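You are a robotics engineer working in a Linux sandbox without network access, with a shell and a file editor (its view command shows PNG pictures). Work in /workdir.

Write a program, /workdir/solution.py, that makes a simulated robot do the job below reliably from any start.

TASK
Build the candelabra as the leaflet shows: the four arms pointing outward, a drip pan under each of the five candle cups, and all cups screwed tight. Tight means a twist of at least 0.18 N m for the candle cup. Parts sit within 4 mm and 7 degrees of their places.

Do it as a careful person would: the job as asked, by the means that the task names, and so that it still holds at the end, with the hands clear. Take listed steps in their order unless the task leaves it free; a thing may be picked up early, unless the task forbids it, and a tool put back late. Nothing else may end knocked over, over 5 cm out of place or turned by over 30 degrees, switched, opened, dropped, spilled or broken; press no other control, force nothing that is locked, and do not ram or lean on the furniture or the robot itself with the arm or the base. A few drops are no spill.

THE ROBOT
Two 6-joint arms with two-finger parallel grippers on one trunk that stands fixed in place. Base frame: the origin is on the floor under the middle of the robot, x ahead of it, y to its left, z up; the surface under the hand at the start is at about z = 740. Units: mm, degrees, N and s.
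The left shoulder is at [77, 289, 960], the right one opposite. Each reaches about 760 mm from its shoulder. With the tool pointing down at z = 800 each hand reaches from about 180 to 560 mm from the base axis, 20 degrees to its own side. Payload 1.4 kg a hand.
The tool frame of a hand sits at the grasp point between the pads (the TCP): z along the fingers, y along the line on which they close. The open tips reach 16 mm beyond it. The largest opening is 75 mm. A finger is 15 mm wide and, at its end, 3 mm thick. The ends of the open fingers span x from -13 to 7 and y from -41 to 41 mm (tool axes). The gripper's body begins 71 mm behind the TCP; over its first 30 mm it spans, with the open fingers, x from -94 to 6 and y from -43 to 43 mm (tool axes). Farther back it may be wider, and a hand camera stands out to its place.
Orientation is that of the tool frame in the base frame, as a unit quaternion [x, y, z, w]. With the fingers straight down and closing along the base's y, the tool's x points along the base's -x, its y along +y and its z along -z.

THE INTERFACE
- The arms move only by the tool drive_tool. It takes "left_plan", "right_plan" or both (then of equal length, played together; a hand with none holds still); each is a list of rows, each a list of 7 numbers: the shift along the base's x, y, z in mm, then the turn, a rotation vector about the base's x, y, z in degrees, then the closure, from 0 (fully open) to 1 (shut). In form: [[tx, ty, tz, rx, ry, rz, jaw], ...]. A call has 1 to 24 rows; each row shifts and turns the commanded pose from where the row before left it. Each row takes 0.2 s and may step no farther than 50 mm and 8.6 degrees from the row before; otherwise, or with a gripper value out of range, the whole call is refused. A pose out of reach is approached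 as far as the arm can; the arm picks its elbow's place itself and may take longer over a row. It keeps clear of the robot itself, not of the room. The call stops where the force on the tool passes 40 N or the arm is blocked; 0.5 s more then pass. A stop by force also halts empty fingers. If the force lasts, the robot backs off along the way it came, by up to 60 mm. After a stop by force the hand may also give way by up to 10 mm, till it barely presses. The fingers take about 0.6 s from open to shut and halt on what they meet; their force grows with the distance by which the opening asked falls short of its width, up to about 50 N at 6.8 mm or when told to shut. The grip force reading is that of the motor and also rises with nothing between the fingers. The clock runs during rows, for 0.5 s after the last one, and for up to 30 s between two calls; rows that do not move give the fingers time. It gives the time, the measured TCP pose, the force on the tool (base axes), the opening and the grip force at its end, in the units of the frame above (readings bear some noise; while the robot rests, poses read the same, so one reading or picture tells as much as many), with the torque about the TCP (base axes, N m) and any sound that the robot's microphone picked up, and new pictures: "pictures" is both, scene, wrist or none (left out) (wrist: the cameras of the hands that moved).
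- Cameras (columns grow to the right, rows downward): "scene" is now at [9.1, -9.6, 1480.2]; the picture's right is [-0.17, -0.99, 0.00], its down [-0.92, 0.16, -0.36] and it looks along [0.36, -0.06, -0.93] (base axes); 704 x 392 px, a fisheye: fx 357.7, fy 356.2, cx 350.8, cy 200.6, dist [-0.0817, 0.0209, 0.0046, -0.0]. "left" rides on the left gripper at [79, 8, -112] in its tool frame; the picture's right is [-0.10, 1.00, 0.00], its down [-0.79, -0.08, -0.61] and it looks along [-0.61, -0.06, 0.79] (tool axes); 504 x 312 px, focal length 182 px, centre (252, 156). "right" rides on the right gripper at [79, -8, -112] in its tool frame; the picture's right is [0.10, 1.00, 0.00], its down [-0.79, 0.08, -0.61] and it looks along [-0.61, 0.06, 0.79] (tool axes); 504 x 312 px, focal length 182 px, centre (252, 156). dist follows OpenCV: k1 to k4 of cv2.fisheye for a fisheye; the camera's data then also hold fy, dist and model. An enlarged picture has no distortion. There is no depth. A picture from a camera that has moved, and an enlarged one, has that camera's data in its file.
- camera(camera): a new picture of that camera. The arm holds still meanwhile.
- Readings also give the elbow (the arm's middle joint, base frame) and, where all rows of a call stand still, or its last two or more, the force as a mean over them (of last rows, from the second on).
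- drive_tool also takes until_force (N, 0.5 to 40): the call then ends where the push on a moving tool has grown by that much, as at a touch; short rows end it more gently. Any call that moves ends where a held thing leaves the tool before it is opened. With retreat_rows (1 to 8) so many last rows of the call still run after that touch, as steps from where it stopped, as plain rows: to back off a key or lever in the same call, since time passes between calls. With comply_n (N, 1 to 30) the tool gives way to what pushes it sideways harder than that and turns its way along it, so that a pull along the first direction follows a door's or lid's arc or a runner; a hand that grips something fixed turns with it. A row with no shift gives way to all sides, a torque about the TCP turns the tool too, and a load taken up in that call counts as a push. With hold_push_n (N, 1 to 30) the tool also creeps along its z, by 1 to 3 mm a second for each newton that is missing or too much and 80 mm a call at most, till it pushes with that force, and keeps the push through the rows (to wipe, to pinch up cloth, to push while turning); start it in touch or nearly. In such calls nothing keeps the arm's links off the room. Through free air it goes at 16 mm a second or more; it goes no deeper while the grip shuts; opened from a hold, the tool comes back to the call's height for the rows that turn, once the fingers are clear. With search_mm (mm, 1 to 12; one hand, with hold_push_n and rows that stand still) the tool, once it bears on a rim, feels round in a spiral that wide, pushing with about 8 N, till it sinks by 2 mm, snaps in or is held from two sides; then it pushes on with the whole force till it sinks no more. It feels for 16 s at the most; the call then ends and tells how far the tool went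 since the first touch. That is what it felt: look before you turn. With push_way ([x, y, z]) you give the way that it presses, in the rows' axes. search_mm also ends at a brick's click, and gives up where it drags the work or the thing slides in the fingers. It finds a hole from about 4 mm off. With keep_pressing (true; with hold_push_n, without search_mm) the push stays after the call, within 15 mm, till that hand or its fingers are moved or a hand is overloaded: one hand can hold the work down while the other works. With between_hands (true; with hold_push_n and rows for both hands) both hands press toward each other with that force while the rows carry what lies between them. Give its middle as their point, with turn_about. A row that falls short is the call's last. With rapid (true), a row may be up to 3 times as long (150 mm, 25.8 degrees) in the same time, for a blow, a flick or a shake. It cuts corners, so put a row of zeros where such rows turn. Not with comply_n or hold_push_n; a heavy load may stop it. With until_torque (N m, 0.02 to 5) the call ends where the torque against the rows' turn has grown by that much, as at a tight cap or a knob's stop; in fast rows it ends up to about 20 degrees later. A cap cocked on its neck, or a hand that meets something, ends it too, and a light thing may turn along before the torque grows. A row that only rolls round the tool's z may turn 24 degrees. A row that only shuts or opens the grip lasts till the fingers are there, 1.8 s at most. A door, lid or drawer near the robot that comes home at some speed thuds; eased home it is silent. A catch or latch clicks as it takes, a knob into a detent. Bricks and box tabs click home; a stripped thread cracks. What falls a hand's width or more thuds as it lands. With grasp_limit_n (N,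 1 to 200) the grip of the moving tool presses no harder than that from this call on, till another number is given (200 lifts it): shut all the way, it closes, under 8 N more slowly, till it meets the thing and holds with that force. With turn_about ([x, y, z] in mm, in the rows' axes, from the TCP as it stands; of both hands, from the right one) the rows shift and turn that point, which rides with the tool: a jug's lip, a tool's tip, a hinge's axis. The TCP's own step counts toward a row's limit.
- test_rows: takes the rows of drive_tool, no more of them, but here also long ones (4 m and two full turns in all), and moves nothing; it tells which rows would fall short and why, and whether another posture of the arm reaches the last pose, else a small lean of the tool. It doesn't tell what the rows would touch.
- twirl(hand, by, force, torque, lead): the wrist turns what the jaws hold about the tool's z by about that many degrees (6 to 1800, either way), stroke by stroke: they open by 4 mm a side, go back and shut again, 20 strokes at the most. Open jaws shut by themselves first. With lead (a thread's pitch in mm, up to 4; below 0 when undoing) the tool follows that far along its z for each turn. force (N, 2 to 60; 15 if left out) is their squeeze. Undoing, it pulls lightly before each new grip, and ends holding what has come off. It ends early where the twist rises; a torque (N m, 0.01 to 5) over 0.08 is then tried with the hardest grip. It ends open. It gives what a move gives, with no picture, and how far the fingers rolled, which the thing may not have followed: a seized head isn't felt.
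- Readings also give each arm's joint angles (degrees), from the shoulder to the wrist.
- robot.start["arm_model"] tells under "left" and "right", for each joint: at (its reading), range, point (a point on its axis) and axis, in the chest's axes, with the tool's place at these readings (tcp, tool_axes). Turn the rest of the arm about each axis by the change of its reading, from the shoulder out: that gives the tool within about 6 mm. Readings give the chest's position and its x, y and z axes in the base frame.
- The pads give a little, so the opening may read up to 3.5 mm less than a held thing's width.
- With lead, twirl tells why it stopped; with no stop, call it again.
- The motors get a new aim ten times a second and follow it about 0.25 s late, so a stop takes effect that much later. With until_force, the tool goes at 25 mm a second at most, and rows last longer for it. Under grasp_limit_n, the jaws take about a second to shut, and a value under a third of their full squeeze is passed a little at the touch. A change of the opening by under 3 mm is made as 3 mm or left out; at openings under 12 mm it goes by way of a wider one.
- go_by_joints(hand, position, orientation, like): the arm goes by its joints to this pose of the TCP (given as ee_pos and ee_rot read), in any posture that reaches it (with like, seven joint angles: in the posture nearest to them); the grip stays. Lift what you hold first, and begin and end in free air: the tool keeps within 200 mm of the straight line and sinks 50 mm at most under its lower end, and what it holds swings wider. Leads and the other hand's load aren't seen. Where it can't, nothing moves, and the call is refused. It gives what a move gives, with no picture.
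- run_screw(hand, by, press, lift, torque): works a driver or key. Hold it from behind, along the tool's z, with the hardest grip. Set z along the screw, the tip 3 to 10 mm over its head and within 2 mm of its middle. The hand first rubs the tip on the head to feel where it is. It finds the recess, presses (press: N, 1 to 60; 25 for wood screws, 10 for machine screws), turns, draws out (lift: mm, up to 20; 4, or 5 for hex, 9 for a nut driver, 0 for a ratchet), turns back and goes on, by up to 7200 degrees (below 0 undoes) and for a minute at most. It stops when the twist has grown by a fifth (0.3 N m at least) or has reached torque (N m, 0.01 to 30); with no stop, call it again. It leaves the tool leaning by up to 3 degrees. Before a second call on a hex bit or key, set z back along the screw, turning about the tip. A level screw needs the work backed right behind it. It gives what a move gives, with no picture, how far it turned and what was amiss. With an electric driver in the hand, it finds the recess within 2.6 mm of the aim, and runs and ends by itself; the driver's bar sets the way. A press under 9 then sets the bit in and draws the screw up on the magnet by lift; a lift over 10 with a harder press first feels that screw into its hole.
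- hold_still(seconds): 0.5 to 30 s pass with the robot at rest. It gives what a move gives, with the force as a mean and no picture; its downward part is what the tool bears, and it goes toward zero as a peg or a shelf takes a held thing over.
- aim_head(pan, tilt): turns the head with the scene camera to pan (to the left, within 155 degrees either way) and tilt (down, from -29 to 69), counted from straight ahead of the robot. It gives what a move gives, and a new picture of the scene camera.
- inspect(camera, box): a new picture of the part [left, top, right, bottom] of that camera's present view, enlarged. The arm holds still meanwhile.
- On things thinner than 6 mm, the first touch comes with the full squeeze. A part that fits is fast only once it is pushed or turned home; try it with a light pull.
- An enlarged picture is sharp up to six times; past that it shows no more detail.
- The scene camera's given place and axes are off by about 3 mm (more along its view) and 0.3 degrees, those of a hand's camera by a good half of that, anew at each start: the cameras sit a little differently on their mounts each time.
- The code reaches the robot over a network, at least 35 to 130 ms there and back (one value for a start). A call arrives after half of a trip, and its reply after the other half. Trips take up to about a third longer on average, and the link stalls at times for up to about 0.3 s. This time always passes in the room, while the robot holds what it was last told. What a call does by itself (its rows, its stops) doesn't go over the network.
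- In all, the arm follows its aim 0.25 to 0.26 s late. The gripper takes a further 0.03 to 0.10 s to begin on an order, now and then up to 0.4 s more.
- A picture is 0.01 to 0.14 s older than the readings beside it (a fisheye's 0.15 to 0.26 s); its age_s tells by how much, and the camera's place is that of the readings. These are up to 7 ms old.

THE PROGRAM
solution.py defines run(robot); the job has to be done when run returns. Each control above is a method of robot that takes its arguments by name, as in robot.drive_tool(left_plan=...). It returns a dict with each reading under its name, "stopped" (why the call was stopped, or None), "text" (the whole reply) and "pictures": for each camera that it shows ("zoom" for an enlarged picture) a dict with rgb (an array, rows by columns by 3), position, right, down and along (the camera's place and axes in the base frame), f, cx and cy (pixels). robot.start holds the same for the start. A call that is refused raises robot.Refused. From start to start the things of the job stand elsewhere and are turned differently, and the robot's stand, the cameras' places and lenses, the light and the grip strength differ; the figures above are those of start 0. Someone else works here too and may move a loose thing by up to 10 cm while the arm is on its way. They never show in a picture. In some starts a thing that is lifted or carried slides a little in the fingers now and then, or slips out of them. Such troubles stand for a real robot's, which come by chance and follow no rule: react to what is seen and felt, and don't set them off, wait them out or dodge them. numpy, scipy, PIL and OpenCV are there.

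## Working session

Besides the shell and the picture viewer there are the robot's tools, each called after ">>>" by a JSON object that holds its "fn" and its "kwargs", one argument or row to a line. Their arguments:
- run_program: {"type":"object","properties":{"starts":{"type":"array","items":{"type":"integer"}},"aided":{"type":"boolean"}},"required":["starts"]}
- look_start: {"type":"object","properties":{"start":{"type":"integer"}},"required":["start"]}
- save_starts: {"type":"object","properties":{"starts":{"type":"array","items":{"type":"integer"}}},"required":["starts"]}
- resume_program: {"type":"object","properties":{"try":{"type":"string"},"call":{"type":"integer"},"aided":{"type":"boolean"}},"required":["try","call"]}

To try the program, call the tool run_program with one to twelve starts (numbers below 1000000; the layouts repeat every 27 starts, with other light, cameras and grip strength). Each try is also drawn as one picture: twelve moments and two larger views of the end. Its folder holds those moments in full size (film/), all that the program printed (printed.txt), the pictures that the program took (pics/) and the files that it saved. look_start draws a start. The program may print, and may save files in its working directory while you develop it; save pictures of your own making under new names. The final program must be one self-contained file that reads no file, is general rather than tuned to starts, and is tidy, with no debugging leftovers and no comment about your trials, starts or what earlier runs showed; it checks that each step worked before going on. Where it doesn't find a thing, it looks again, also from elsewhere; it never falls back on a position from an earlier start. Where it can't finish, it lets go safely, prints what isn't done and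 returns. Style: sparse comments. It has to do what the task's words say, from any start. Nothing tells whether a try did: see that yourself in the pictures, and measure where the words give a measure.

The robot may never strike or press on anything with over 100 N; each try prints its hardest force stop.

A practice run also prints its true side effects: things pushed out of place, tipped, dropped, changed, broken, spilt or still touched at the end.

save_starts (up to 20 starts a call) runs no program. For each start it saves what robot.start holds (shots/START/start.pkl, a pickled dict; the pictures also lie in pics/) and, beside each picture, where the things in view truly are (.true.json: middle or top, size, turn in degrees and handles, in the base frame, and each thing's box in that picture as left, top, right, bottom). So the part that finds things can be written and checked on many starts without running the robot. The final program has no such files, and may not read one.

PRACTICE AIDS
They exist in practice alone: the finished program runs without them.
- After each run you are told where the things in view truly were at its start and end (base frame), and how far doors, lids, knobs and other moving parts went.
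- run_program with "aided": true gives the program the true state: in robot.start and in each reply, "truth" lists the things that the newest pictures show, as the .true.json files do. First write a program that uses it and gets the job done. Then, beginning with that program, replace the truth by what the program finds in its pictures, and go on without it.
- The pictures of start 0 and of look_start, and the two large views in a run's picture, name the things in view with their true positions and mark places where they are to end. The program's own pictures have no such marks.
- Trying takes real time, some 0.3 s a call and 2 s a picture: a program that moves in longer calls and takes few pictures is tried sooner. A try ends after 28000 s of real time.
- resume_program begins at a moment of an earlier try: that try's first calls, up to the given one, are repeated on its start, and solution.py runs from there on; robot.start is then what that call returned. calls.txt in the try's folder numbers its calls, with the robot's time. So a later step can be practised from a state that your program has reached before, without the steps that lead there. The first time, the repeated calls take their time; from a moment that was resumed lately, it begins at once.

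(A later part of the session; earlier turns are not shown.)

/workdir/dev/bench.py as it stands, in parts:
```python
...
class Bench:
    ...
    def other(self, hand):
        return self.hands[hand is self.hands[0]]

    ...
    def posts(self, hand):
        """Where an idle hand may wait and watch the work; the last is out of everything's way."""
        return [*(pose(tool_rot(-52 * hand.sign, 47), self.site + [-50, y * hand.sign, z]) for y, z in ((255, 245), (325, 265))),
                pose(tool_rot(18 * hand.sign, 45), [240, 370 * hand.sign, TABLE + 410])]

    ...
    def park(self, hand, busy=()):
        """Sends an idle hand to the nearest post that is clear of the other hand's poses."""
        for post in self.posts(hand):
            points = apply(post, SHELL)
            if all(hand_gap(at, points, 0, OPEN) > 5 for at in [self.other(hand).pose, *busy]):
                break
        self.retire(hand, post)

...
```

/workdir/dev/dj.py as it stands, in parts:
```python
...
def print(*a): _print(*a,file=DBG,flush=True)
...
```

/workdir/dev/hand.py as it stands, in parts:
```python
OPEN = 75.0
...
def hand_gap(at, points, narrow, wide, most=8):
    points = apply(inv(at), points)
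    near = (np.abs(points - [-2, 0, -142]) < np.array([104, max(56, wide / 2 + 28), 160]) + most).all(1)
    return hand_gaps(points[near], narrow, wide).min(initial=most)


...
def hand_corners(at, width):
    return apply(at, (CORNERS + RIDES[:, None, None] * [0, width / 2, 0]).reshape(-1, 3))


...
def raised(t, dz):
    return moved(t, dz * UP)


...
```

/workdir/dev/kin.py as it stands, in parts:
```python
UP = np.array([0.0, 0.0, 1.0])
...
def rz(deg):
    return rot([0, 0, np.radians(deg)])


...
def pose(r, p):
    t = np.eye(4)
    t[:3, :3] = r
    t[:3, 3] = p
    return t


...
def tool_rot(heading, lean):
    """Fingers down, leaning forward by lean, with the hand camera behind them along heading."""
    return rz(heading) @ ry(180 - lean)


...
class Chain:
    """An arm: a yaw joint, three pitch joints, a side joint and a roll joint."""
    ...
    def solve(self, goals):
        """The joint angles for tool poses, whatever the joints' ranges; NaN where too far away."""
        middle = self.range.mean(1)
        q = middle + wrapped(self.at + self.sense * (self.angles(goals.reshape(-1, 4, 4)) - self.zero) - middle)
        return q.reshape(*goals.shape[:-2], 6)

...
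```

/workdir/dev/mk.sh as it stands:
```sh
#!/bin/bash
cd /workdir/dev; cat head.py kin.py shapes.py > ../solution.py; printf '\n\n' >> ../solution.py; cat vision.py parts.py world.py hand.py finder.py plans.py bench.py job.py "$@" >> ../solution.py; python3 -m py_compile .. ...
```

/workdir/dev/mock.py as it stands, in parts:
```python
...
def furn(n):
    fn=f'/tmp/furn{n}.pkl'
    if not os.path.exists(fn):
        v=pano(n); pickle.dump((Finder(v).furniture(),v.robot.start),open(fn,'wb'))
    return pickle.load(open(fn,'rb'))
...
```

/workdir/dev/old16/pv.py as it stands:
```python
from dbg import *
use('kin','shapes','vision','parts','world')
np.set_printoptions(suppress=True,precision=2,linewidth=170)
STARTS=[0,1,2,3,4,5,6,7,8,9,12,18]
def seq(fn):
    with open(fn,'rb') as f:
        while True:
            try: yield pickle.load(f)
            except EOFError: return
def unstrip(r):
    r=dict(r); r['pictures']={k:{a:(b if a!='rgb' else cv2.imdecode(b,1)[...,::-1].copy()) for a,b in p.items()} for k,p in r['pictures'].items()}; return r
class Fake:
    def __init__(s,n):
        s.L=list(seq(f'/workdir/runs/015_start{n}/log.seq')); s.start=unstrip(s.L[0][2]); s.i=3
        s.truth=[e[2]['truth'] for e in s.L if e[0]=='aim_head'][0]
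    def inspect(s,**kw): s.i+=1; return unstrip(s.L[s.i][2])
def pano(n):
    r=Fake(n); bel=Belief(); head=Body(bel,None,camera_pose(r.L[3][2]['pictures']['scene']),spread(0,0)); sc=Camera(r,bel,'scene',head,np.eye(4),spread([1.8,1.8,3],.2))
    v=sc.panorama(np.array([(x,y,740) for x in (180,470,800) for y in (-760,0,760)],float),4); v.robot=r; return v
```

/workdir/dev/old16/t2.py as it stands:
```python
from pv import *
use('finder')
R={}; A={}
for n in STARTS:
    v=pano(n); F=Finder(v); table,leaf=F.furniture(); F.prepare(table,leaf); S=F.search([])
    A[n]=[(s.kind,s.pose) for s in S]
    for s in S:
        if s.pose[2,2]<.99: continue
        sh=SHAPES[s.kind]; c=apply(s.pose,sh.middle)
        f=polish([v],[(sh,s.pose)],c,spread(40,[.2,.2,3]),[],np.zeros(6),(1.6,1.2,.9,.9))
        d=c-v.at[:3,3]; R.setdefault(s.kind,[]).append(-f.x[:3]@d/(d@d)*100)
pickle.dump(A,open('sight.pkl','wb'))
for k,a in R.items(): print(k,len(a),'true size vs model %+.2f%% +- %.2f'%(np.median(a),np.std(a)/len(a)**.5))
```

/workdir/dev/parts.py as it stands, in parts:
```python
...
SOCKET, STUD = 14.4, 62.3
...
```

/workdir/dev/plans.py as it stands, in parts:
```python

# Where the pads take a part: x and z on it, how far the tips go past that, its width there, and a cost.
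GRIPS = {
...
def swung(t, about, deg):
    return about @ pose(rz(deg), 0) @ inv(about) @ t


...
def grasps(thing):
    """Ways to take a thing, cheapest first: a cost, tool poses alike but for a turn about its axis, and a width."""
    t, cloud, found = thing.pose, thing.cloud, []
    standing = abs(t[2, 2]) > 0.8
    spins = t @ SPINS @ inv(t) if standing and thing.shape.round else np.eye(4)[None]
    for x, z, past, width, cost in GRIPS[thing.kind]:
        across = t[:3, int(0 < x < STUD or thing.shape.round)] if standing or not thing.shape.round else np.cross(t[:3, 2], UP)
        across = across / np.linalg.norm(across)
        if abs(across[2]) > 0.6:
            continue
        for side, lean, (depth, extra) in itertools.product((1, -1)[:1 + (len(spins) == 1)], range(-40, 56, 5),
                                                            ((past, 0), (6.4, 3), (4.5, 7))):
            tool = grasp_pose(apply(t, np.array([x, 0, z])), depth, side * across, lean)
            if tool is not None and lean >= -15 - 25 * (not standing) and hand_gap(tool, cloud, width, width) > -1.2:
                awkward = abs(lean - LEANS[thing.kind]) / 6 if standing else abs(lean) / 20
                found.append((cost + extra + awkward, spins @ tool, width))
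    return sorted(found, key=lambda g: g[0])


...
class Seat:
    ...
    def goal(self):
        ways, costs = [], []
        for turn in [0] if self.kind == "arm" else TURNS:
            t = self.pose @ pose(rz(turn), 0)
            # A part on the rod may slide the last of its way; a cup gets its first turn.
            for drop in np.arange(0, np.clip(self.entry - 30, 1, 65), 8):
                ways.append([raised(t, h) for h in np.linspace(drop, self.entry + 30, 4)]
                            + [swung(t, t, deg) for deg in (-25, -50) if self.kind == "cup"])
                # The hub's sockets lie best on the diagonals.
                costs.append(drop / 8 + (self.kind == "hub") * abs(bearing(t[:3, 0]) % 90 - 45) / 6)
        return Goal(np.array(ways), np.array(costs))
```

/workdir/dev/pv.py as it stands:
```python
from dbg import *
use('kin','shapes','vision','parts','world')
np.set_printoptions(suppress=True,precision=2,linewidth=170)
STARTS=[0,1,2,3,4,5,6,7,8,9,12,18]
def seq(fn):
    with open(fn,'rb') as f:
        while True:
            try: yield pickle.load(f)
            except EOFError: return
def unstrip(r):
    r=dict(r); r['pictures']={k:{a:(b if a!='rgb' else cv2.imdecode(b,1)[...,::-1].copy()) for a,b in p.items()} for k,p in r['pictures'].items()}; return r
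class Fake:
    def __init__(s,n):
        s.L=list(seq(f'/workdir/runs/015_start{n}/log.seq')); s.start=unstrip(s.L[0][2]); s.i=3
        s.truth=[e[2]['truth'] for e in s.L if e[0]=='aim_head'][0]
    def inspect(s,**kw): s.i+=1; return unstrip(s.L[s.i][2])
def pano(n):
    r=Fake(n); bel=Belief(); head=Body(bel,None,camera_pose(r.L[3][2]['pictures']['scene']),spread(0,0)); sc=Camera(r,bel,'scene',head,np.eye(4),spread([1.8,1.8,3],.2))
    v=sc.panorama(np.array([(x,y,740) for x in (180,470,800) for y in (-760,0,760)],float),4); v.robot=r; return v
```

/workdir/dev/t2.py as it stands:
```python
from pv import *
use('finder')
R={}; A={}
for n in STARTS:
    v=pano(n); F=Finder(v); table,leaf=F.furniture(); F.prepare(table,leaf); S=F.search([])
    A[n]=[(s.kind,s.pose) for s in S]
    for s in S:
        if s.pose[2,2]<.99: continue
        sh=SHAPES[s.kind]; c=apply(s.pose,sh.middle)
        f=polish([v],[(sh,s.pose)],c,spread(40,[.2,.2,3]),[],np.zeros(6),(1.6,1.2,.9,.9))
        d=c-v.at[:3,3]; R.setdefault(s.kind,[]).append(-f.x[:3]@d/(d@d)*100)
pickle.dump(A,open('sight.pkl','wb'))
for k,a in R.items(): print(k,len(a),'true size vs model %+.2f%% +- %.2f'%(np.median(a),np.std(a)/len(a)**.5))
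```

>>> {"fn": "run_program", "kwargs": {
  "starts": [10,11,13,14,15,16,17,19],
  "aided": true
}}

```text
start 10: the program ran to its end; ended at 10 s after 19 calls; force stops 0; side effects: none; picture: runs/018_start10/film.png
truly, at the start (base frame, mm): candelabra foot middle [546.0, -128.0, 830.0], turned 133.0 degrees; chased stem middle [633.0, 166.0, 762.0], turned 134.0 degrees; blue bead middle [367.0, 339.0, 749.0], turned 135.0 degrees; arm hub middle [737.0, 297.0, 753.0], turned -34.0 degrees; flanged neck middle [535.0, 0.0, 758.0], turned 77.0 degrees; scrolled arm middle [563.0, 175.0, 766.0], turned -102.0 degrees; drip pan middle [450.0, 45.0, 746.0], turned 91.0 degrees; scrolled arm middle [411.0, 110.0, 766.0], turned -11.0 degrees; drip pan middle [439.0, -397.0, 746.0], turned -67.0 degrees; scrolled arm middle [356.0, 250.0, 766.0], turned -92.0 degrees; drip pan middle [512.0, -259.0, 746.0], turned -57.0 degrees; scrolled arm middle [608.0, 386.0, 766.0], turned 141.0 degrees; drip pan middle [386.0, -153.0, 746.0], turned -172.0 degrees; candle cup middle [371.0, 32.0, 756.0], turned 154.0 degrees; candle cup middle [626.0, 52.0, 756.0], turned -95.0 degrees; candle cup middle [399.0, -65.0, 756.0], turned -21.0 degrees
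truly, at the end (base frame, mm): candelabra foot middle [546.0, -128.0, 830.0], turned 133.0 degrees; chased stem middle [633.0, 166.0, 762.0], turned 134.0 degrees; blue bead middle [367.0, 339.0, 749.0], turned 135.0 degrees; arm hub middle [737.0, 297.0, 753.0], turned -34.0 degrees; flanged neck middle [535.0, 0.0, 758.0], turned 77.0 degrees; scrolled arm middle [563.0, 175.0, 766.0], turned -102.0 degrees; drip pan middle [450.0, 45.0, 746.0], turned 91.0 degrees; scrolled arm middle [411.0, 110.0, 766.0], turned -11.0 degrees; drip pan middle [439.0, -397.0, 746.0], turned -67.0 degrees; scrolled arm middle [356.0, 250.0, 766.0], turned -92.0 degrees; drip pan middle [512.0, -259.0, 746.0], turned -57.0 degrees; scrolled arm middle [608.0, 386.0, 766.0], turned 141.0 degrees; drip pan middle [386.0, -153.0, 746.0], turned -172.0 degrees; drip pan middle [565.0, -385.0, 746.0], turned 22.0 degrees; candle cup middle [371.0, 32.0, 756.0], turned 154.0 degrees; candle cup middle [626.0, 52.0, 756.0], turned -95.0 degrees

start 11: the program ran to its end; ended at 10 s after 19 calls; force stops 0; side effects: none; picture: runs/018_start11/film.png
truly, at the start (base frame, mm): candelabra foot middle [504.0, -164.0, 830.0], turned 2.0 degrees; chased stem middle [648.0, -85.0, 762.0], turned 1.0 degrees; blue bead middle [392.0, 200.0, 749.0], turned -174.0 degrees; arm hub middle [736.0, 178.0, 753.0], turned 54.0 degrees; flanged neck middle [547.0, 289.0, 758.0], turned 112.0 degrees; scrolled arm middle [364.0, -173.0, 766.0], turned -126.0 degrees; drip pan middle [602.0, -340.0, 746.0], turned 3.0 degrees; scrolled arm middle [591.0, -14.0, 766.0], turned 137.0 degrees; drip pan middle [438.0, -348.0, 746.0], turned 5.0 degrees; scrolled arm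 middle [480.0, 177.0, 766.0], turned -94.0 degrees; drip pan middle [590.0, -491.0, 746.0], turned -97.0 degrees; scrolled arm middle [493.0, -46.0, 766.0], turned -150.0 degrees; drip pan middle [414.0, -471.0, 746.0], turned -7.0 degrees; drip pan middle [489.0, -420.0, 746.0], turned 19.0 degrees; candle cup middle [343.0, -328.0, 756.0], turned -125.0 degrees; candle cup middle [573.0, -278.0, 756.0], turned 64.0 degrees
truly, at the end (base frame, mm): candelabra foot middle [504.0, -164.0, 830.0], turned 2.0 degrees; chased stem middle [648.0, -85.0, 762.0], turned 1.0 degrees; blue bead middle [392.0, 200.0, 749.0], turned -174.0 degrees; arm hub middle [736.0, 178.0, 753.0], turned 54.0 degrees; flanged neck middle [547.0, 289.0, 758.0], turned 112.0 degrees; scrolled arm middle [364.0, -173.0, 766.0], turned -126.0 degrees; drip pan middle [602.0, -340.0, 746.0], turned 3.0 degrees; scrolled arm middle [591.0, -14.0, 766.0], turned 137.0 degrees; drip pan middle [438.0, -348.0, 746.0], turned 5.0 degrees; scrolled arm middle [480.0, 177.0, 766.0], turned -94.0 degrees; drip pan middle [590.0, -491.0, 746.0], turned -97.0 degrees; scrolled arm middle [493.0, -46.0, 766.0], turned -150.0 degrees; drip pan middle [414.0, -471.0, 746.0], turned -7.0 degrees; drip pan middle [489.0, -420.0, 746.0], turned 19.0 degrees; candle cup middle [343.0, -328.0, 756.0], turned -125.0 degrees; candle cup middle [573.0, -278.0, 756.0], turned 64.0 degrees

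start 13: the program ran to its end; ended at 9 s after 19 calls; force stops 0; side effects: none; picture: runs/018_start13/film.png
truly, at the start (base frame, mm): candelabra foot middle [471.0, -73.0, 830.0], turned 80.0 degrees; chased stem middle [527.0, -242.0, 762.0], turned -25.0 degrees; blue bead middle [299.0, 214.0, 749.0], turned 118.0 degrees; arm hub middle [546.0, 166.0, 753.0], turned 1.0 degrees; flanged neck middle [456.0, 210.0, 758.0], turned -64.0 degrees; scrolled arm middle [367.0, 270.0, 766.0], turned -113.0 degrees; drip pan middle [441.0, -300.0, 746.0], turned -160.0 degrees; scrolled arm middle [671.0, 159.0, 766.0], turned 54.0 degrees; drip pan middle [339.0, -190.0, 746.0], turned -41.0 degrees; scrolled arm middle [531.0, 84.0, 766.0], turned 45.0 degrees; drip pan middle [303.0, -330.0, 746.0], turned 162.0 degrees; scrolled arm middle [402.0, 340.0, 766.0], turned -179.0 degrees; drip pan middle [485.0, -494.0, 746.0], turned -107.0 degrees; drip pan middle [341.0, -107.0, 746.0], turned -104.0 degrees; candle cup middle [607.0, -490.0, 756.0], turned -173.0 degrees; candle cup middle [406.0, -186.0, 756.0], turned 175.0 degrees
truly, at the end (base frame, mm): candelabra foot middle [471.0, -73.0, 830.0], turned 80.0 degrees; chased stem middle [527.0, -242.0, 762.0], turned -25.0 degrees; blue bead middle [299.0, 214.0, 749.0], turned 118.0 degrees; arm hub middle [546.0, 166.0, 753.0], turned 1.0 degrees; flanged neck middle [456.0, 210.0, 758.0], turned -64.0 degrees; scrolled arm middle [367.0, 270.0, 766.0], turned -113.0 degrees; drip pan middle [441.0, -300.0, 746.0], turned -160.0 degrees; scrolled arm middle [671.0, 159.0, 766.0], turned 54.0 degrees; drip pan middle [339.0, -190.0, 746.0], turned -41.0 degrees; scrolled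 arm middle [531.0, 84.0, 766.0], turned 45.0 degrees; drip pan middle [303.0, -330.0, 746.0], turned 162.0 degrees; scrolled arm middle [402.0, 340.0, 766.0], turned -179.0 degrees; drip pan middle [485.0, -494.0, 746.0], turned -107.0 degrees; drip pan middle [341.0, -107.0, 746.0], turned -104.0 degrees; candle cup middle [607.0, -490.0, 756.0], turned -173.0 degrees; candle cup middle [406.0, -186.0, 756.0], turned 175.0 degrees

start 14: the program ran to its end; ended at 9 s after 19 calls; force stops 0; side effects: none; picture: runs/018_start14/film.png
truly, at the start (base frame, mm): candelabra foot middle [532.0, 134.0, 830.0], turned 129.0 degrees; chased stem middle [367.0, 121.0, 762.0], turned -107.0 degrees; blue bead middle [414.0, 182.0, 749.0], turned 170.0 degrees; arm hub middle [352.0, 425.0, 753.0], turned 132.0 degrees; flanged neck middle [550.0, 387.0, 758.0], turned -103.0 degrees; scrolled arm middle [311.0, 205.0, 766.0], turned -114.0 degrees; drip pan middle [346.0, -176.0, 746.0], turned 44.0 degrees; scrolled arm middle [420.0, 532.0, 766.0], turned 179.0 degrees; drip pan middle [456.0, -152.0, 746.0], turned -164.0 degrees; scrolled arm middle [564.0, 279.0, 766.0], turned 62.0 degrees; drip pan middle [420.0, -317.0, 746.0], turned 55.0 degrees; scrolled arm middle [606.0, 474.0, 766.0], turned 33.0 degrees; drip pan middle [339.0, -56.0, 746.0], turned 37.0 degrees; drip pan middle [596.0, -274.0, 746.0], turned -177.0 degrees; candle cup middle [518.0, -176.0, 756.0], turned 81.0 degrees; candle cup middle [425.0, -25.0, 756.0], turned -144.0 degrees
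truly, at the end (base frame, mm): candelabra foot middle [532.0, 134.0, 830.0], turned 129.0 degrees; chased stem middle [367.0, 121.0, 762.0], turned -107.0 degrees; blue bead middle [414.0, 182.0, 749.0], turned 170.0 degrees; arm hub middle [352.0, 425.0, 753.0], turned 132.0 degrees; flanged neck middle [550.0, 387.0, 758.0], turned -103.0 degrees; scrolled arm middle [311.0, 205.0, 766.0], turned -114.0 degrees; drip pan middle [346.0, -176.0, 746.0], turned 44.0 degrees; scrolled arm middle [420.0, 532.0, 766.0], turned 179.0 degrees; drip pan middle [456.0, -152.0, 746.0], turned -164.0 degrees; scrolled arm middle [564.0, 279.0, 766.0], turned 62.0 degrees; drip pan middle [420.0, -317.0, 746.0], turned 55.0 degrees; scrolled arm middle [606.0, 474.0, 766.0], turned 33.0 degrees; drip pan middle [339.0, -56.0, 746.0], turned 37.0 degrees; drip pan middle [596.0, -274.0, 746.0], turned -177.0 degrees; candle cup middle [518.0, -176.0, 756.0], turned 81.0 degrees; candle cup middle [425.0, -25.0, 756.0], turned -144.0 degrees

start 15: the program ran to its end; ended at 10 s after 19 calls; force stops 0; side effects: none; picture: runs/018_start15/film.png
truly, at the start (base frame, mm): candelabra foot middle [510.0, 75.0, 830.0], turned 93.0 degrees; chased stem middle [567.0, -52.0, 762.0], turned -5.0 degrees; blue bead middle [730.0, 275.0, 749.0], turned 146.0 degrees; arm hub middle [588.0, 243.0, 753.0], turned 141.0 degrees; flanged neck middle [452.0, 303.0, 758.0], turned 81.0 degrees; scrolled arm middle [372.0, 316.0, 766.0], turned -142.0 degrees; drip pan middle [381.0, 108.0, 746.0], turned -34.0 degrees; scrolled arm middle [650.0, 50.0, 766.0], turned 63.0 degrees; drip pan middle [678.0, -272.0, 746.0], turned -2.0 degrees; scrolled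 arm middle [438.0, 409.0, 766.0], turned 123.0 degrees; drip pan middle [382.0, -132.0, 746.0], turned -2.0 degrees; scrolled arm middle [511.0, 212.0, 772.0], turned 90.0 degrees; drip pan middle [478.0, -149.0, 746.0], turned 60.0 degrees; drip pan middle [628.0, -145.0, 746.0], turned -146.0 degrees; candle cup middle [664.0, -375.0, 756.0], turned 116.0 degrees; candle cup middle [565.0, -391.0, 756.0], turned -88.0 degrees
truly, at the end (base frame, mm): candelabra foot middle [510.0, 75.0, 830.0], turned 93.0 degrees; chased stem middle [567.0, -52.0, 762.0], turned -5.0 degrees; blue bead middle [730.0, 275.0, 749.0], turned 146.0 degrees; arm hub middle [588.0, 243.0, 753.0], turned 141.0 degrees; flanged neck middle [452.0, 303.0, 758.0], turned 81.0 degrees; scrolled arm middle [372.0, 316.0, 766.0], turned -142.0 degrees; drip pan middle [381.0, 108.0, 746.0], turned -34.0 degrees; scrolled arm middle [650.0, 50.0, 766.0], turned 63.0 degrees; drip pan middle [678.0, -272.0, 746.0], turned -2.0 degrees; scrolled arm middle [438.0, 409.0, 766.0], turned 123.0 degrees; drip pan middle [382.0, -132.0, 746.0], turned -2.0 degrees; scrolled arm middle [511.0, 212.0, 772.0], turned 90.0 degrees; drip pan middle [478.0, -149.0, 746.0], turned 60.0 degrees; drip pan middle [628.0, -145.0, 746.0], turned -146.0 degrees; candle cup middle [664.0, -375.0, 756.0], turned 116.0 degrees; candle cup middle [565.0, -391.0, 756.0], turned -88.0 degrees

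start 16: the program ran to its end; ended at 8 s after 19 calls; force stops 0; side effects: none; picture: runs/018_start16/film.png
truly, at the start (base frame, mm): candelabra foot middle [551.0, 33.0, 830.0], turned 157.0 degrees; chased stem middle [436.0, 372.0, 762.0], turned 14.0 degrees; blue bead middle [411.0, 62.0, 749.0], turned 20.0 degrees; arm hub middle [293.0, 376.0, 753.0], turned -10.0 degrees; flanged neck middle [518.0, 356.0, 758.0], turned -105.0 degrees; scrolled arm middle [608.0, 345.0, 766.0], turned 148.0 degrees; drip pan middle [328.0, 53.0, 746.0], turned 38.0 degrees; scrolled arm middle [418.0, 118.0, 766.0], turned -168.0 degrees; drip pan middle [432.0, -11.0, 746.0], turned 18.0 degrees; scrolled arm middle [474.0, 473.0, 766.0], turned -70.0 degrees; drip pan middle [434.0, -102.0, 746.0], turned 54.0 degrees; scrolled arm middle [572.0, 498.0, 766.0], turned 52.0 degrees; drip pan middle [359.0, -349.0, 746.0], turned 54.0 degrees; drip pan middle [533.0, -191.0, 746.0], turned -16.0 degrees; candle cup middle [385.0, -242.0, 756.0], turned -82.0 degrees; candle cup middle [306.0, -99.0, 756.0], turned 8.0 degrees
truly, at the end (base frame, mm): candelabra foot middle [551.0, 33.0, 830.0], turned 157.0 degrees; chased stem middle [436.0, 372.0, 762.0], turned 14.0 degrees; blue bead middle [411.0, 62.0, 749.0], turned 20.0 degrees; arm hub middle [293.0, 376.0, 753.0], turned -10.0 degrees; flanged neck middle [518.0, 356.0, 758.0], turned -105.0 degrees; scrolled arm middle [608.0, 345.0, 766.0], turned 148.0 degrees; drip pan middle [328.0, 53.0, 746.0], turned 38.0 degrees; scrolled arm middle [418.0, 118.0, 766.0], turned -168.0 degrees; drip pan middle [432.0, -11.0, 746.0], turned 18.0 degrees; scrolled arm middle [474.0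, 473.0, 766.0], turned -70.0 degrees; drip pan middle [434.0, -102.0, 746.0], turned 54.0 degrees; scrolled arm middle [572.0, 498.0, 766.0], turned 52.0 degrees; drip pan middle [359.0, -349.0, 746.0], turned 54.0 degrees; drip pan middle [533.0, -191.0, 746.0], turned -16.0 degrees; candle cup middle [385.0, -242.0, 756.0], turned -82.0 degrees; candle cup middle [306.0, -99.0, 756.0], turned 8.0 degrees

start 17: the program ran to its end; ended at 9 s after 19 calls; force stops 0; side effects: none; picture: runs/018_start17/film.png
truly, at the start (base frame, mm): candelabra foot middle [531.0, -15.0, 830.0], turned -13.0 degrees; chased stem middle [627.0, 106.0, 762.0], turned 163.0 degrees; blue bead middle [513.0, 252.0, 749.0], turned 152.0 degrees; arm hub middle [642.0, -19.0, 753.0], turned 11.0 degrees; flanged neck middle [604.0, 258.0, 758.0], turned -134.0 degrees; scrolled arm middle [453.0, 415.0, 766.0], turned 6.0 degrees; drip pan middle [524.0, -429.0, 746.0], turned -60.0 degrees; scrolled arm middle [471.0, 349.0, 766.0], turned 88.0 degrees; drip pan middle [588.0, -230.0, 746.0], turned 57.0 degrees; scrolled arm middle [493.0, -172.0, 766.0], turned -46.0 degrees; drip pan middle [438.0, -389.0, 746.0], turned -118.0 degrees; scrolled arm middle [411.0, 323.0, 766.0], turned -83.0 degrees; drip pan middle [379.0, -228.0, 746.0], turned -107.0 degrees; drip pan middle [406.0, 13.0, 746.0], turned 61.0 degrees; candle cup middle [376.0, -66.0, 756.0], turned -54.0 degrees; candle cup middle [474.0, -316.0, 756.0], turned 85.0 degrees
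truly, at the end (base frame, mm): candelabra foot middle [531.0, -15.0, 830.0], turned -13.0 degrees; chased stem middle [627.0, 106.0, 762.0], turned 163.0 degrees; blue bead middle [513.0, 252.0, 749.0], turned 152.0 degrees; arm hub middle [642.0, -19.0, 753.0], turned 11.0 degrees; flanged neck middle [604.0, 258.0, 758.0], turned -134.0 degrees; scrolled arm middle [453.0, 415.0, 766.0], turned 6.0 degrees; drip pan middle [524.0, -429.0, 746.0], turned -60.0 degrees; scrolled arm middle [471.0, 349.0, 766.0], turned 88.0 degrees; drip pan middle [588.0, -230.0, 746.0], turned 57.0 degrees; scrolled arm middle [493.0, -172.0, 766.0], turned -46.0 degrees; drip pan middle [438.0, -389.0, 746.0], turned -118.0 degrees; scrolled arm middle [411.0, 323.0, 766.0], turned -83.0 degrees; drip pan middle [379.0, -228.0, 746.0], turned -107.0 degrees; drip pan middle [406.0, 13.0, 746.0], turned 61.0 degrees; candle cup middle [376.0, -66.0, 756.0], turned -54.0 degrees; candle cup middle [474.0, -316.0, 756.0], turned 85.0 degrees

start 19: the program ran to its end; ended at 9 s after 19 calls; force stops 0; side effects: none; picture: runs/018_start19/film.png
truly, at the start (base frame, mm): candelabra foot middle [592.0, -10.0, 830.0], turned -92.0 degrees; chased stem middle [518.0, -194.0, 762.0], turned -134.0 degrees; blue bead middle [652.0, 365.0, 749.0], turned 2.0 degrees; arm hub middle [398.0, 65.0, 753.0], turned -61.0 degrees; flanged neck middle [481.0, 306.0, 758.0], turned 32.0 degrees; scrolled arm middle [530.0, 123.0, 766.0], turned -8.0 degrees; drip pan middle [473.0, 41.0, 746.0], turned -93.0 degrees; scrolled arm middle [437.0, -155.0, 766.0], turned 7.0 degrees; drip pan middle [436.0, -270.0, 746.0], turned 152.0 degrees; scrolled arm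 middle [696.0, 289.0, 766.0], turned 154.0 degrees; drip pan middle [400.0, -384.0, 746.0], turned 96.0 degrees; scrolled arm middle [562.0, 421.0, 766.0], turned 20.0 degrees; drip pan middle [589.0, -138.0, 746.0], turned -49.0 degrees; drip pan middle [712.0, -300.0, 746.0], turned 133.0 degrees; candle cup middle [545.0, -283.0, 756.0], turned 16.0 degrees; candle cup middle [627.0, -210.0, 756.0], turned 38.0 degrees
truly, at the end (base frame, mm): candelabra foot middle [592.0, -10.0, 830.0], turned -92.0 degrees; chased stem middle [518.0, -194.0, 762.0], turned -134.0 degrees; blue bead middle [652.0, 365.0, 749.0], turned 2.0 degrees; arm hub middle [398.0, 65.0, 753.0], turned -61.0 degrees; flanged neck middle [481.0, 306.0, 758.0], turned 32.0 degrees; scrolled arm middle [530.0, 123.0, 766.0], turned -8.0 degrees; drip pan middle [473.0, 41.0, 746.0], turned -93.0 degrees; scrolled arm middle [437.0, -155.0, 766.0], turned 7.0 degrees; drip pan middle [436.0, -270.0, 746.0], turned 152.0 degrees; scrolled arm middle [696.0, 289.0, 766.0], turned 154.0 degrees; drip pan middle [400.0, -384.0, 746.0], turned 96.0 degrees; scrolled arm middle [562.0, 421.0, 766.0], turned 20.0 degrees; drip pan middle [589.0, -138.0, 746.0], turned -49.0 degrees; drip pan middle [712.0, -300.0, 746.0], turned 133.0 degrees; candle cup middle [545.0, -283.0, 756.0], turned 16.0 degrees; candle cup middle [627.0, -210.0, 756.0], turned 38.0 degrees
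```

```bash
cd /workdir/dev; sed -i "s/^STARTS=.*/STARTS=list(range(20))/; s#s.L=list(seq(f'/workdir/runs/015_start{n}/log.seq'))#s.L=list(seq(f'/workdir/runs/%s_start{n}/log.seq'%('018' if n in (10,11,13,14,15,16,17,19) else '015')))#" pv.py; python3 t.py 10 11 13 14 15 16 17 19; python3 t2.py
```

```text
10 3.8s {} [] [] [ 305. -614.] [907. 642.] [[705.0, 224.0], [705.0, -199.0]]
11 4.4s {} [] [] [ 299. -747.] [888. 475.] [[694.0, 58.0], [700.0, -358.0]]
13 3.5s {} [] [] [ 259. -714.] [855. 528.] [[661.0, 83.0], [659.0, -340.0]]
14 3.8s {} [] [] [ 245. -511.] [847. 733.] [[646.0, 323.0], [634.0, -98.0]]
15 3.8s {} [] [] [ 298. -608.] [884. 623.] [[690.0, 216.0], [689.0, -200.0]]
16 3.7s {} [] [] [ 252. -552.] [844. 683.] [[646.0, 272.0], [644.0, -148.0]]
17 3.8s {} [] [] [ 302. -658.] [887. 576.] [[697.0, 162.0], [695.0, -256.0]]
19 3.5s {} [] [] [ 302. -599.] [890. 635.] [[695.0, 234.0], [679.0, -171.0]]
rack 20 true size vs model -0.11% +- 0.09
foot 20 true size vs model -0.01% +- 0.12
arm 79 true size vs model +0.04% +- 0.06
pan 100 true size vs model +0.29% +- 0.05
hub 20 true size vs model -0.01% +- 0.13
neck 20 true size vs model -0.33% +- 0.12
bead 20 true size vs model -0.32% +- 0.14
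cup 100 true size vs model -0.03% +- 0.06
stem 20 true size vs model -0.20% +- 0.11
```

```bash
cd /workdir/dev; cat > t4.py <<'E'
from mock import *
f,s=furn(0); c=Chain(s['arm_model']['left'],np.array(s['chest position'])); print(c.range,c.point[0],abs(c.links),c.wrist)
for l in range(20,81,5):
    o=[]
    for el in (17,20,24,30,44):
        d=np.arange(500,800,2.); q=c.solve(np.array([pose(tool_rot(0,l),[x,289,750]) for x in d])); ok=q[:,2]>el
        o.append(d[ok].max() if ok.any() else 0)
    hc=hand_corners(pose(tool_rot(0,l),[0,0,0]),50)[:,2]
    print(l,o,'tips',hc[:64].min().round(1),'body',hc[64:].min().round(1),q[ok][-1].round() if ok.any() else '')
E
python3 t4.py; (timeout 560 python3 mock.py 10 11 13 14 > /tmp/ma.txt 2>&1 &  timeout 560 python3 mock.py 15 16 17 19 > /tmp/mb.txt 2>&1; wait); cat /tmp/ma.txt /tmp/mb.txt | cut -c1-420
```

```text
[[-148.  173.]
 [ -88.  118.]
 [   2.  175.]
 [ -88.   88.]
 [   2.  178.]
 [-118.  118.]] [ 60.  300.  919.3] [ 45.52 263.99 252.29  74.06] [ -43.99    0.05 -166.28]
20 [np.float64(634.0), np.float64(634.0), np.float64(634.0), np.float64(630.0), np.float64(618.0)] tips -16.7 body 56.8 [ 1. 72. 44. 44. 90.  1.]
25 [np.float64(656.0), np.float64(656.0), np.float64(654.0), np.float64(650.0), np.float64(638.0)] tips -16.6 body 46.0 [ 1. 72. 45. 38. 90.  1.]
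30 [np.float64(676.0), np.float64(676.0), np.float64(674.0), np.float64(672.0), np.float64(658.0)] tips -16.4 body 34.8 [ 1. 72. 46. 32. 91.  1.]
35 [np.float64(696.0), np.float64(696.0), np.float64(694.0), np.float64(692.0), np.float64(678.0)] tips -16.0 body 23.3 [ 1. 73. 46. 26. 91.  1.]
40 [np.float64(716.0), np.float64(716.0), np.float64(714.0), np.float64(710.0), np.float64(698.0)] tips -15.5 body 11.7 [ 1. 75. 45. 21. 91.  1.]
45 [np.float64(734.0), np.float64(734.0), np.float64(732.0), np.float64(728.0), np.float64(716.0)] tips -14.8 body -0.0 [ 1. 76. 45. 14. 91.  1.]
50 [np.float64(750.0), np.float64(750.0), np.float64(748.0), np.float64(746.0), np.float64(732.0)] tips -14.1 body -11.7 [ 1. 77. 45.  8. 91.  1.]
55 [np.float64(766.0), np.float64(764.0), np.float64(764.0), np.float64(760.0), np.float64(748.0)] tips -13.3 body -23.3 [ 1. 79. 45.  1. 91.  1.]
60 [np.float64(778.0), np.float64(778.0), np.float64(776.0), np.float64(774.0), np.float64(760.0)] tips -12.3 body -34.8 [ 1. 81. 45. -6. 91.  1.]
65 [np.float64(790.0), np.float64(790.0), np.float64(788.0), np.float64(784.0), np.float64(772.0)] tips -11.3 body -46.0 [  1.  83.  45. -12.  91.   0.]
70 [np.float64(798.0), np.float64(798.0), np.float64(796.0), np.float64(794.0), np.float64(780.0)] tips -10.2 body -56.8 [  1.  85.  45. -20.  91.   0.]
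75 [np.float64(798.0), np.float64(798.0), np.float64(798.0), np.float64(798.0), np.float64(786.0)] tips -9.0 body -67.2 [  1.  87.  45. -27.  91.   0.]
80 [np.float64(798.0), np.float64(798.0), np.float64(798.0), np.float64(798.0), np.float64(790.0)] tips -7.7 body -77.1 [  1.  89.  45. -34.  91.   0.]
10 ok site [375.  -0.] 927s robot 562 calls 28s cpu panL15/5> cupR10/5> cupR10/5> footR40/2 stemL40/6v48 beadL35/3v8 hubL50/15 armL15/4 armL30/5 armL20/7* armL20/12 neckL25/6 panR15/0 cupR15/4 (r 10 160) panR15/0 panR15/0 panL15/0 panR15/1 cupR10/3 (r 10 170) cupR10/4 (r 10 170) cupR30/6 (r 10 170) cupL40/8 (l 10 170)
11 ok site [375. -60.] 894s robot 548 calls 31s cpu armR20/6> armR20/11> footR40/1 stemR45/6v40 beadL35/3v8 hubL50/14 armR30/3 armL35/6 armR25/9 armL20/13 neckL20/4 panR15/0 cupR15/4 (r 10 170) panR15/0 panR15/0 panR20/1 panR25/2 cupR10/4 (r 10 170) cupR10/4 (r 10 170) cupR15/4 (r 20 150) cupR40/8 (r 10 170)
13 ok site [360. -15.] 891s robot 540 calls 29s cpu panR15/5> footR40/2 stemR45/6v40 beadR35/3v8 hubL20/2 armL30/3 armL15/6 armR45/10 armL50/17 neckL20/5 panR15/0 cupR15/4 (r 10 170) panR15/0 panR15/0 panR15/0 panR15/0 cupR10/4 (r 10 170) cupR30/6 (r 10 170) cupR30/6 (r 10 170) cupR30/7 (l 10 170)
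14 ok site [360.   0.] 945s robot 571 calls 30s cpu panR15/5> cupR10/5> cupR10/5> footL40/2 stemR40/6v48 beadL35/3v8 hubL20/2 armR30/3 armL30/3 armL15/5 armL20/7 neckL20/5 panR15/0 cupR15/4 (r 10 170) panR15/0 panR15/0 panR15/0 panR20/1 cupR10/3 (r 10 170) cupR10/4 (r 10 170) cupR15/4 (r 10 170) cupR20/5 (l 10 170)
15 ok site [375.  15.] 948s robot 571 calls 28s cpu panR15/5> cupR10/5> cupR15/5> footL40/2 stemR45/6v40 beadL45/15v8 hubL20/2 armL30/6 armL15/9 armL20/14 armL45/15 neckL20/4 panR15/0 cupR15/4 (l 10 170) panR15/0 panR15/0 panR30/3 panR35/4 cupR10/4 (r 10 170) cupR15/4 (r 10 170) cupR15/4 (r 10 170) cupR35/7 (l 10 170)
16 ok site [360.  -1.] 956s robot 594 calls 30s cpu panR15/5> panR15/5> panR15/5> beadR30/6> cupR10/6> footR40/2 stemL40/7v48 beadR35/3v8 hubL20/3 armL30/3 armR30/3 armL20/5 armL15/6 neckL20/4 panR15/0 cupR15/4 (r 10 170) panR15/0 panR15/0 panR15/0 panR20/1 cupR10/4 (r 10 170) cupR10/4 (r 10 170) cupR15/4 (r 10 170) cupR20/5 (l 10 170)
    !! gap 8.1 room -99 right [428.  66. 945.] arm from [428.  66. 920.] to [428.  66. 954.] other [325. 270. 985.] ['cupR25/5'] ['leave', 'release', 'move', 'follow']
    !! gap 8.9 room -99 right [418.  56. 948.] arm from [428.  66. 954.] to [ 362.    0. 1045.] other [325. 270. 985.] ['(l 10 170)'] ['travel', 'park', 'retire', 'follow']
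17 ok site [375.  15.] 954s robot 560 calls 30s cpu panR15/6> cupR10/5> footR40/2 stemL40/6v48 beadL35/3v8 hubR45/6 armL15/2 armR15/3 armL15/6 armL30/6 neckL20/4 panR15/0 cupR15/4 (l 10 170) panR15/0 panR15/0 panR15/0 panR25/2 cupR15/4 (r 10 170) cupR15/4 (r 10 170) cupR10/4 (r 10 170) cupR25/5 (l 10 170)
19 ok site [375.  -0.] 960s robot 578 calls 29s cpu hubL20/5> panL15/5> cupR10/4> cupR10/5> footR40/2 stemR45/6v40 beadL35/3v8 hubL20/2 armL15/2 armR15/2 armL15/5 armL45/11 neckL20/4 panL15/0 cupR15/4 (r 10 160) panR15/0 panR15/0 panR20/2 panR45/6 cupR10/4 (r 10 170) cupR10/4 (r 10 170) cupR15/4 (r 10 170) cupR25/6 (l 10 170)
```

```bash
cd /workdir/dev; python3 - <<'E'
import re
def sub(fn,a,b):
    s=open(fn).read(); assert s.count(a)==1,(fn,a,s.count(a)); open(fn,'w').write(s.replace(a,b))
s=open('plans.py').read()
i=s.index('# Where the pads'); j=s.index('LEANS =')
s=s[:i]+'''# Where the pads take a part: x and z on it, how far the tips go past that, its width, their turn from its y, and a cost.
GRIPS = {
    "foot": [(0, 112, 13, 5.6, 0, 0), (0, 135, 13, 5.6, 0, 3), (0, 160, 13, 5.6, 0, 8)],
    "stem": [(0, 18, 10, 30.4, 0, 0)], "bead": [(0, 11, 7, 35, 0, 0)], "hub": [(0, 15, 10, 46.3, 0, 0)],
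    "neck": [(0, 16.5, 7, 22.2, 0, 0)], "pan": [(0, 12, 7.5, 48, 0, 0)], "cup": [(0, 25, 12, 29, 0, 0)],
    "arm": [(32, 15, 9, 7.2, 0, 0.5), (26, 18, 11, 7.2, 0, 0), (39, 14, 8, 7.2, 0, 1.5), (21, 23, 12, 7.2, 0, 0),
            (0, 17, 8, 8, 90, 9), *((STUD, 33, 8, 16, turn, 8) for turn in range(0, 180, 30))],
}
'''+s[j:]
open('plans.py','w').write(s)
sub('plans.py','''    for x, z, past, width, cost in GRIPS[thing.kind]:
        across = t[:3, int(0 < x < STUD or thing.shape.round)] if standing or not thing.shape.round else np.cross(t[:3, 2], UP)
''','''    for x, z, past, width, turn, cost in GRIPS[thing.kind]:
        across = t[:3, :3] @ rz(turn)[1] if standing or not thing.shape.round else np.cross(t[:3, 2], UP)
''')
sub('plans.py','''if standing else abs(lean) / 20''','''if standing else abs(lean) / 20 + 10 * abs(across[2])''')
sub('plans.py','''[swung(t, t, deg) for deg in (-25, -50) if self.kind == "cup"])''','''[raised(swung(t, t, deg), h) for deg, h in ((-25, 0), (-50, 0), (-50, 36)) if self.kind == "cup"])''')
sub('bench.py','''self.site + [-50, y * hand.sign, z]) for y, z in ((255, 245), (325, 265))),''','''self.site + [x, y * hand.sign, z])
                  for x, y, z in ((-50, 255, 245), (-85, 295, 295))),''')
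sub('bench.py','''            if all(hand_gap(at, points, 0, OPEN) > 5 for at in [self.other(hand).pose, *busy]):
''','''            gaps = [hand_gap(at, points, 0, OPEN) for at in [self.other(hand).pose, *busy]]
            if min(hand_gap(post, self.fixtures, 0, OPEN), *gaps) > 5:
''')
E
(timeout 570 python3 mock.py 7 5 12 3 8 17 9 0 1 2 > /tmp/ma.txt 2>&1 &  timeout 570 python3 mock.py 4 6 18 10 11 13 14 15 16 19 > /tmp/mb.txt 2>&1; wait); cat /tmp/ma.txt /tmp/mb.txt | cut -c1-420
```

```text
7 ok site [435. -15.] 917s robot 552 calls 26s cpu panL20/6> stemL40/6> footR45/2 stemL45/6v40 beadL35/3v8 hubL30/3 armL20/6 armR20/11 armR20/13 armL50/23 neckL20/4 panR20/1 cupR20/5 (r 30 140) panL15/0 panR15/0 panR30/3 panR40/4 cupR10/4 (r 10 170) cupR15/4 (r 10 160) cupR20/5 (r 25 140) cupR30/7 (l 30 140)
5 ok site [360.  30.] 977s robot 586 calls 57s cpu panR15/4> cupR10/5> cupL10/6> cupL10/7> footL40/2 stemL45/6v40 beadL35/3v8 hubL20/2 armL30/5 armL15/5 armL15/8 armL15/14 neckL20/4 panR15/0 cupL15/4 (l 10 170) panL15/0 panR15/0 panR15/0 panL5/9* cupR10/3 (r 10 170) cupL10/3 (l 10 170) cupR15/6 (r 10 170) cupR20/7 (r 10 170)
    !! gap 0.3 room 18 right [ 610. -135.  879.] fix from [407. -65. 959.] to [ 633. -152.  837.] other [310. 255. 985.] ['cupR35/9'] ['take', 'take', 'travel', 'follow']
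12 ok site [360.   0.] 984s robot 599 calls 32s cpu panL15/4> panR15/4> cupR10/5> cupR10/6> cupR10/5> footL40/2 stemR40/6v48 beadR35/3v8 hubL20/2 armL15/3 armL30/4 armL15/6 armL20/11 neckL20/5 panL15/0 cupR15/4 (r 10 170) panR15/0 panR15/0 panL15/0 panR10/8 cupR10/4 (r 10 170) cupR15/4 (r 10 170) cupR15/4 (r 10 170) cupR35/9 (l 10 170)
3 ok site [360.  -0.] 966s robot 584 calls 37s cpu panR15/5> panR15/4> panR15/5> cupR10/4> footR40/2 stemL45/6v40 beadL35/3v8 hubL40/9*v8 armL30/3 armR15/8 armL20/11 armL20/11 neckL20/5 panR15/0 cupR15/4 (r 10 170) panR15/0 panR15/0 panL15/0 panR15/0 cupR15/4 (r 10 170) cupR15/4 (r 10 170) cupR10/5 (r 10 170) cupR35/9 (l 10 170)
8 ok site [390.  15.] 956s robot 576 calls 31s cpu panR15/4> panL15/4> beadR30/7> footL40/2 stemR45/6v40 beadR35/3v8 hubL20/2 armL15/2 armL30/7 armR35/12 armL40/16 neckL30/7 panL15/0 cupR20/5 (l 10 160) panR15/0 panR15/0 panR15/1 panR25/2 cupR10/4 (r 10 170) cupR15/4 (r 10 170) cupR30/6 (l 10 170) cupR45/11 (l 10 170)
17 ok site [375.  15.] 943s robot 559 calls 28s cpu panR15/6> cupR10/5> footR40/2 stemL40/6v48 beadL35/3v8 hubR45/6 armL15/2 armR15/3 armL15/6 armL30/6 neckL20/4 panR15/0 cupR20/5 (l 10 170) panR15/0 panR15/0 panR15/1 panR25/2 cupR15/4 (r 10 170) cupR15/4 (r 10 170) cupR10/4 (r 10 170) cupR25/6 (l 10 170)
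9 ok site [360.  30.] 913s robot 544 calls 45s cpu panR15/4> footL40/2 stemR45/6v40 beadL35/3v8 hubL40/9v8 armL30/4 armL15/7 armL15/9 armL15/32* neckL20/4 panR15/0 cupL15/4 (l 10 170) panL15/0 panR15/0 panR20/1 panL30/3 cupR10/3 (r 10 170) cupR20/4 (r 10 170) cupR35/7 (r 10 170) cupR35/9 (l 10 170)
0 ok site [375. -15.] 926s robot 557 calls 34s cpu panR15/3> beadL30/7> footR40/2 stemL40/6v48 beadL35/3v8 hubL25/2 armR30/3 armL15/3 armL20/7* armL25/10 neckR20/5 panR15/0 cupR15/4 (r 10 170) panR15/0 panR15/0 panR20/1 panR15/1 cupR10/3 (r 10 170) cupR25/5 (r 10 170) cupL15/6 (l 10 170) cupL35/7 (l 10 170)
1 ok site [375.  15.] 899s robot 550 calls 34s cpu panR15/5> panR15/5> footR40/2 stemL40/6v48 beadL35/3v8 hubL20/2 armL15/2 armL30/4 armL30/11 armL10/13* neckL20/5 panR15/0 cupR20/4 (l 10 170) panR15/0 panR15/0 panR15/0 panR30/4 cupR10/3 (r 10 170) cupR15/4 (r 10 170) cupR15/5 (r 10 170) cupR25/6 (l 10 170)
2 ok site [360.  15.] 1018s robot 602 calls 56s cpu panR15/4> panR15/4> armL20/9> cupL10/4> footL40/2 stemL45/8v40 beadL35/3v8 hubL25/2 armL30/3 armL15/4 armL30/8 armR20/8 neckL20/4 panR15/0 cupL15/4 (l 10 170) panR15/0 panR15/0 panR15/0 panR25/6 cupL10/5 (l 10 170) cupR15/5 (r 10 170) cupR5/7 (r 10 170) cupR50/13 (r 10 170)
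4 ok site [360. -15.] 893s robot 556 calls 35s cpu panR15/4> panL15/5> neckR20/10> footR40/2 stemL40/7v48 beadL35/3v8 hubL20/2 armL30/3 armL15/4 armL15/7 armR25/7 neckR20/4 panR15/0 cupR15/4 (r 10 170) panL15/0 panR15/1 panR15/1 panR20/1 cupR10/4 (r 10 170) cupR10/4 (r 10 170) cupR15/4 (r 10 170) cupR20/5 (l 10 170)
6 ok site [360.  15.] 946s robot 581 calls 48s cpu panR15/5> panR15/4> panL15/4> cupR10/6> footR40/2 stemR40/6v48 beadR35/3v8 hubL25/2 armL15/2 armR30/3 armL30/4 armR25/11 neckL20/4 panR15/0 cupR15/4 (r 10 160) panR15/0 panR15/0 panR15/0 panL15/0 cupR10/4 (r 10 170) cupR15/4 (r 10 170) cupR25/5 (l 10 170) cupL5/15* (l 10 170)
18 ok site [375. -15.] 897s robot 555 calls 37s cpu panR15/5> cupR10/3> footR40/2 stemL40/6v48 beadL35/3v8 hubL30/3 armR15/2 armL15/3 armL15/4 armL30/8 neckL20/4 panR15/0 cupR15/4 (r 10 170) panR15/0 panR15/0 panR15/1 panR25/2 cupR10/4 (r 10 170) cupR25/5 (r 10 170) cupR35/8 (l 10 170) cupR0/9 (r 10 170)
10 ok site [375.  -0.] 924s robot 562 calls 26s cpu panL15/5> cupR10/5> cupR10/5> footR40/2 stemL40/6v48 beadL35/3v8 hubL50/15 armL15/4 armL30/5 armL20/7* armL20/11 neckL25/6 panR15/0 cupR15/4 (r 10 160) panR15/0 panR15/0 panL15/0 panR15/0 cupR10/4 (r 10 170) cupR15/4 (r 10 170) cupR30/6 (r 10 170) cupL40/8 (l 10 170)
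11 ok site [375. -60.] 922s robot 556 calls 30s cpu armR20/6> armR20/11> footR40/1 stemR45/6v40 beadL35/3v8 hubL50/14 armR30/3 armL20/5 armR30/5 armL30/12 neckL20/4 panR15/0 cupR15/4 (r 10 170) panR15/0 panR15/0 panR20/1 panR25/2 cupR10/3 (r 10 170) cupR10/4 (r 10 170) cupR10/4 (r 10 170) cupR40/9 (r 20 150)
13 ok site [360. -15.] 886s robot 539 calls 28s cpu panR15/5> footR40/2 stemR45/6v40 beadR35/3v8 hubL20/2 armL30/3 armL15/6 armR45/10 armL45/16 neckL20/5 panR15/0 cupR15/4 (r 10 170) panR15/0 panR15/0 panR15/0 panR15/0 cupR10/4 (r 10 170) cupR30/6 (l 10 170) cupR30/6 (r 10 170) cupR30/7 (r 10 170)
14 ok site [360.   0.] 930s robot 570 calls 27s cpu panR15/5> cupR10/5> cupR10/5> footL40/2 stemR40/6v48 beadL35/3v8 hubL20/2 armR30/3 armL30/3 armL15/5 armL20/7 neckL20/5 panR15/0 cupR15/4 (r 10 170) panR15/0 panR15/0 panR15/0 panR20/1 cupR10/4 (r 10 170) cupR15/4 (r 10 170) cupR15/4 (r 10 170) cupR20/5 (l 10 170)
15 ok site [375.  15.] 962s robot 573 calls 25s cpu panR15/5> cupR10/5> cupR15/5> footL40/2 stemR45/6v40 beadL45/15v8 hubL20/2 armL30/3 armL30/7 armL20/12 armL45/16 neckL20/4 panR15/0 cupR20/5 (l 10 170) panR15/0 panR15/0 panR30/3 panR35/4 cupR10/4 (r 10 170) cupR15/4 (r 10 170) cupR15/4 (r 10 170) cupR35/7 (l 10 170)
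16 ok site [360.  -1.] 956s robot 594 calls 28s cpu panR15/5> panR15/5> panR15/5> beadR30/6> cupR10/6> footR40/2 stemL40/7v48 beadR35/3v8 hubL20/3 armL30/3 armR30/3 armL20/5 armL15/6 neckL20/4 panR15/0 cupR15/4 (r 10 170) panR15/0 panR15/0 panR15/0 panR20/1 cupR10/4 (r 10 170) cupR15/4 (r 10 170) cupR15/4 (r 10 170) cupR20/5 (l 10 170)
19 ok site [375.  -0.] 959s robot 580 calls 28s cpu hubL20/5> panL15/5> cupR10/4> cupR10/5> footR40/2 stemR45/6v40 beadL35/3v8 hubL20/2 armL15/2 armR15/2 armL15/5 armL45/11 neckL20/4 panL15/0 cupR15/4 (r 10 160) panR15/0 panR15/0 panR20/2 panR45/6 cupR10/4 (r 10 170) cupR15/4 (r 10 170) cupR15/4 (r 10 170) cupR25/6 (l 10 170)
```

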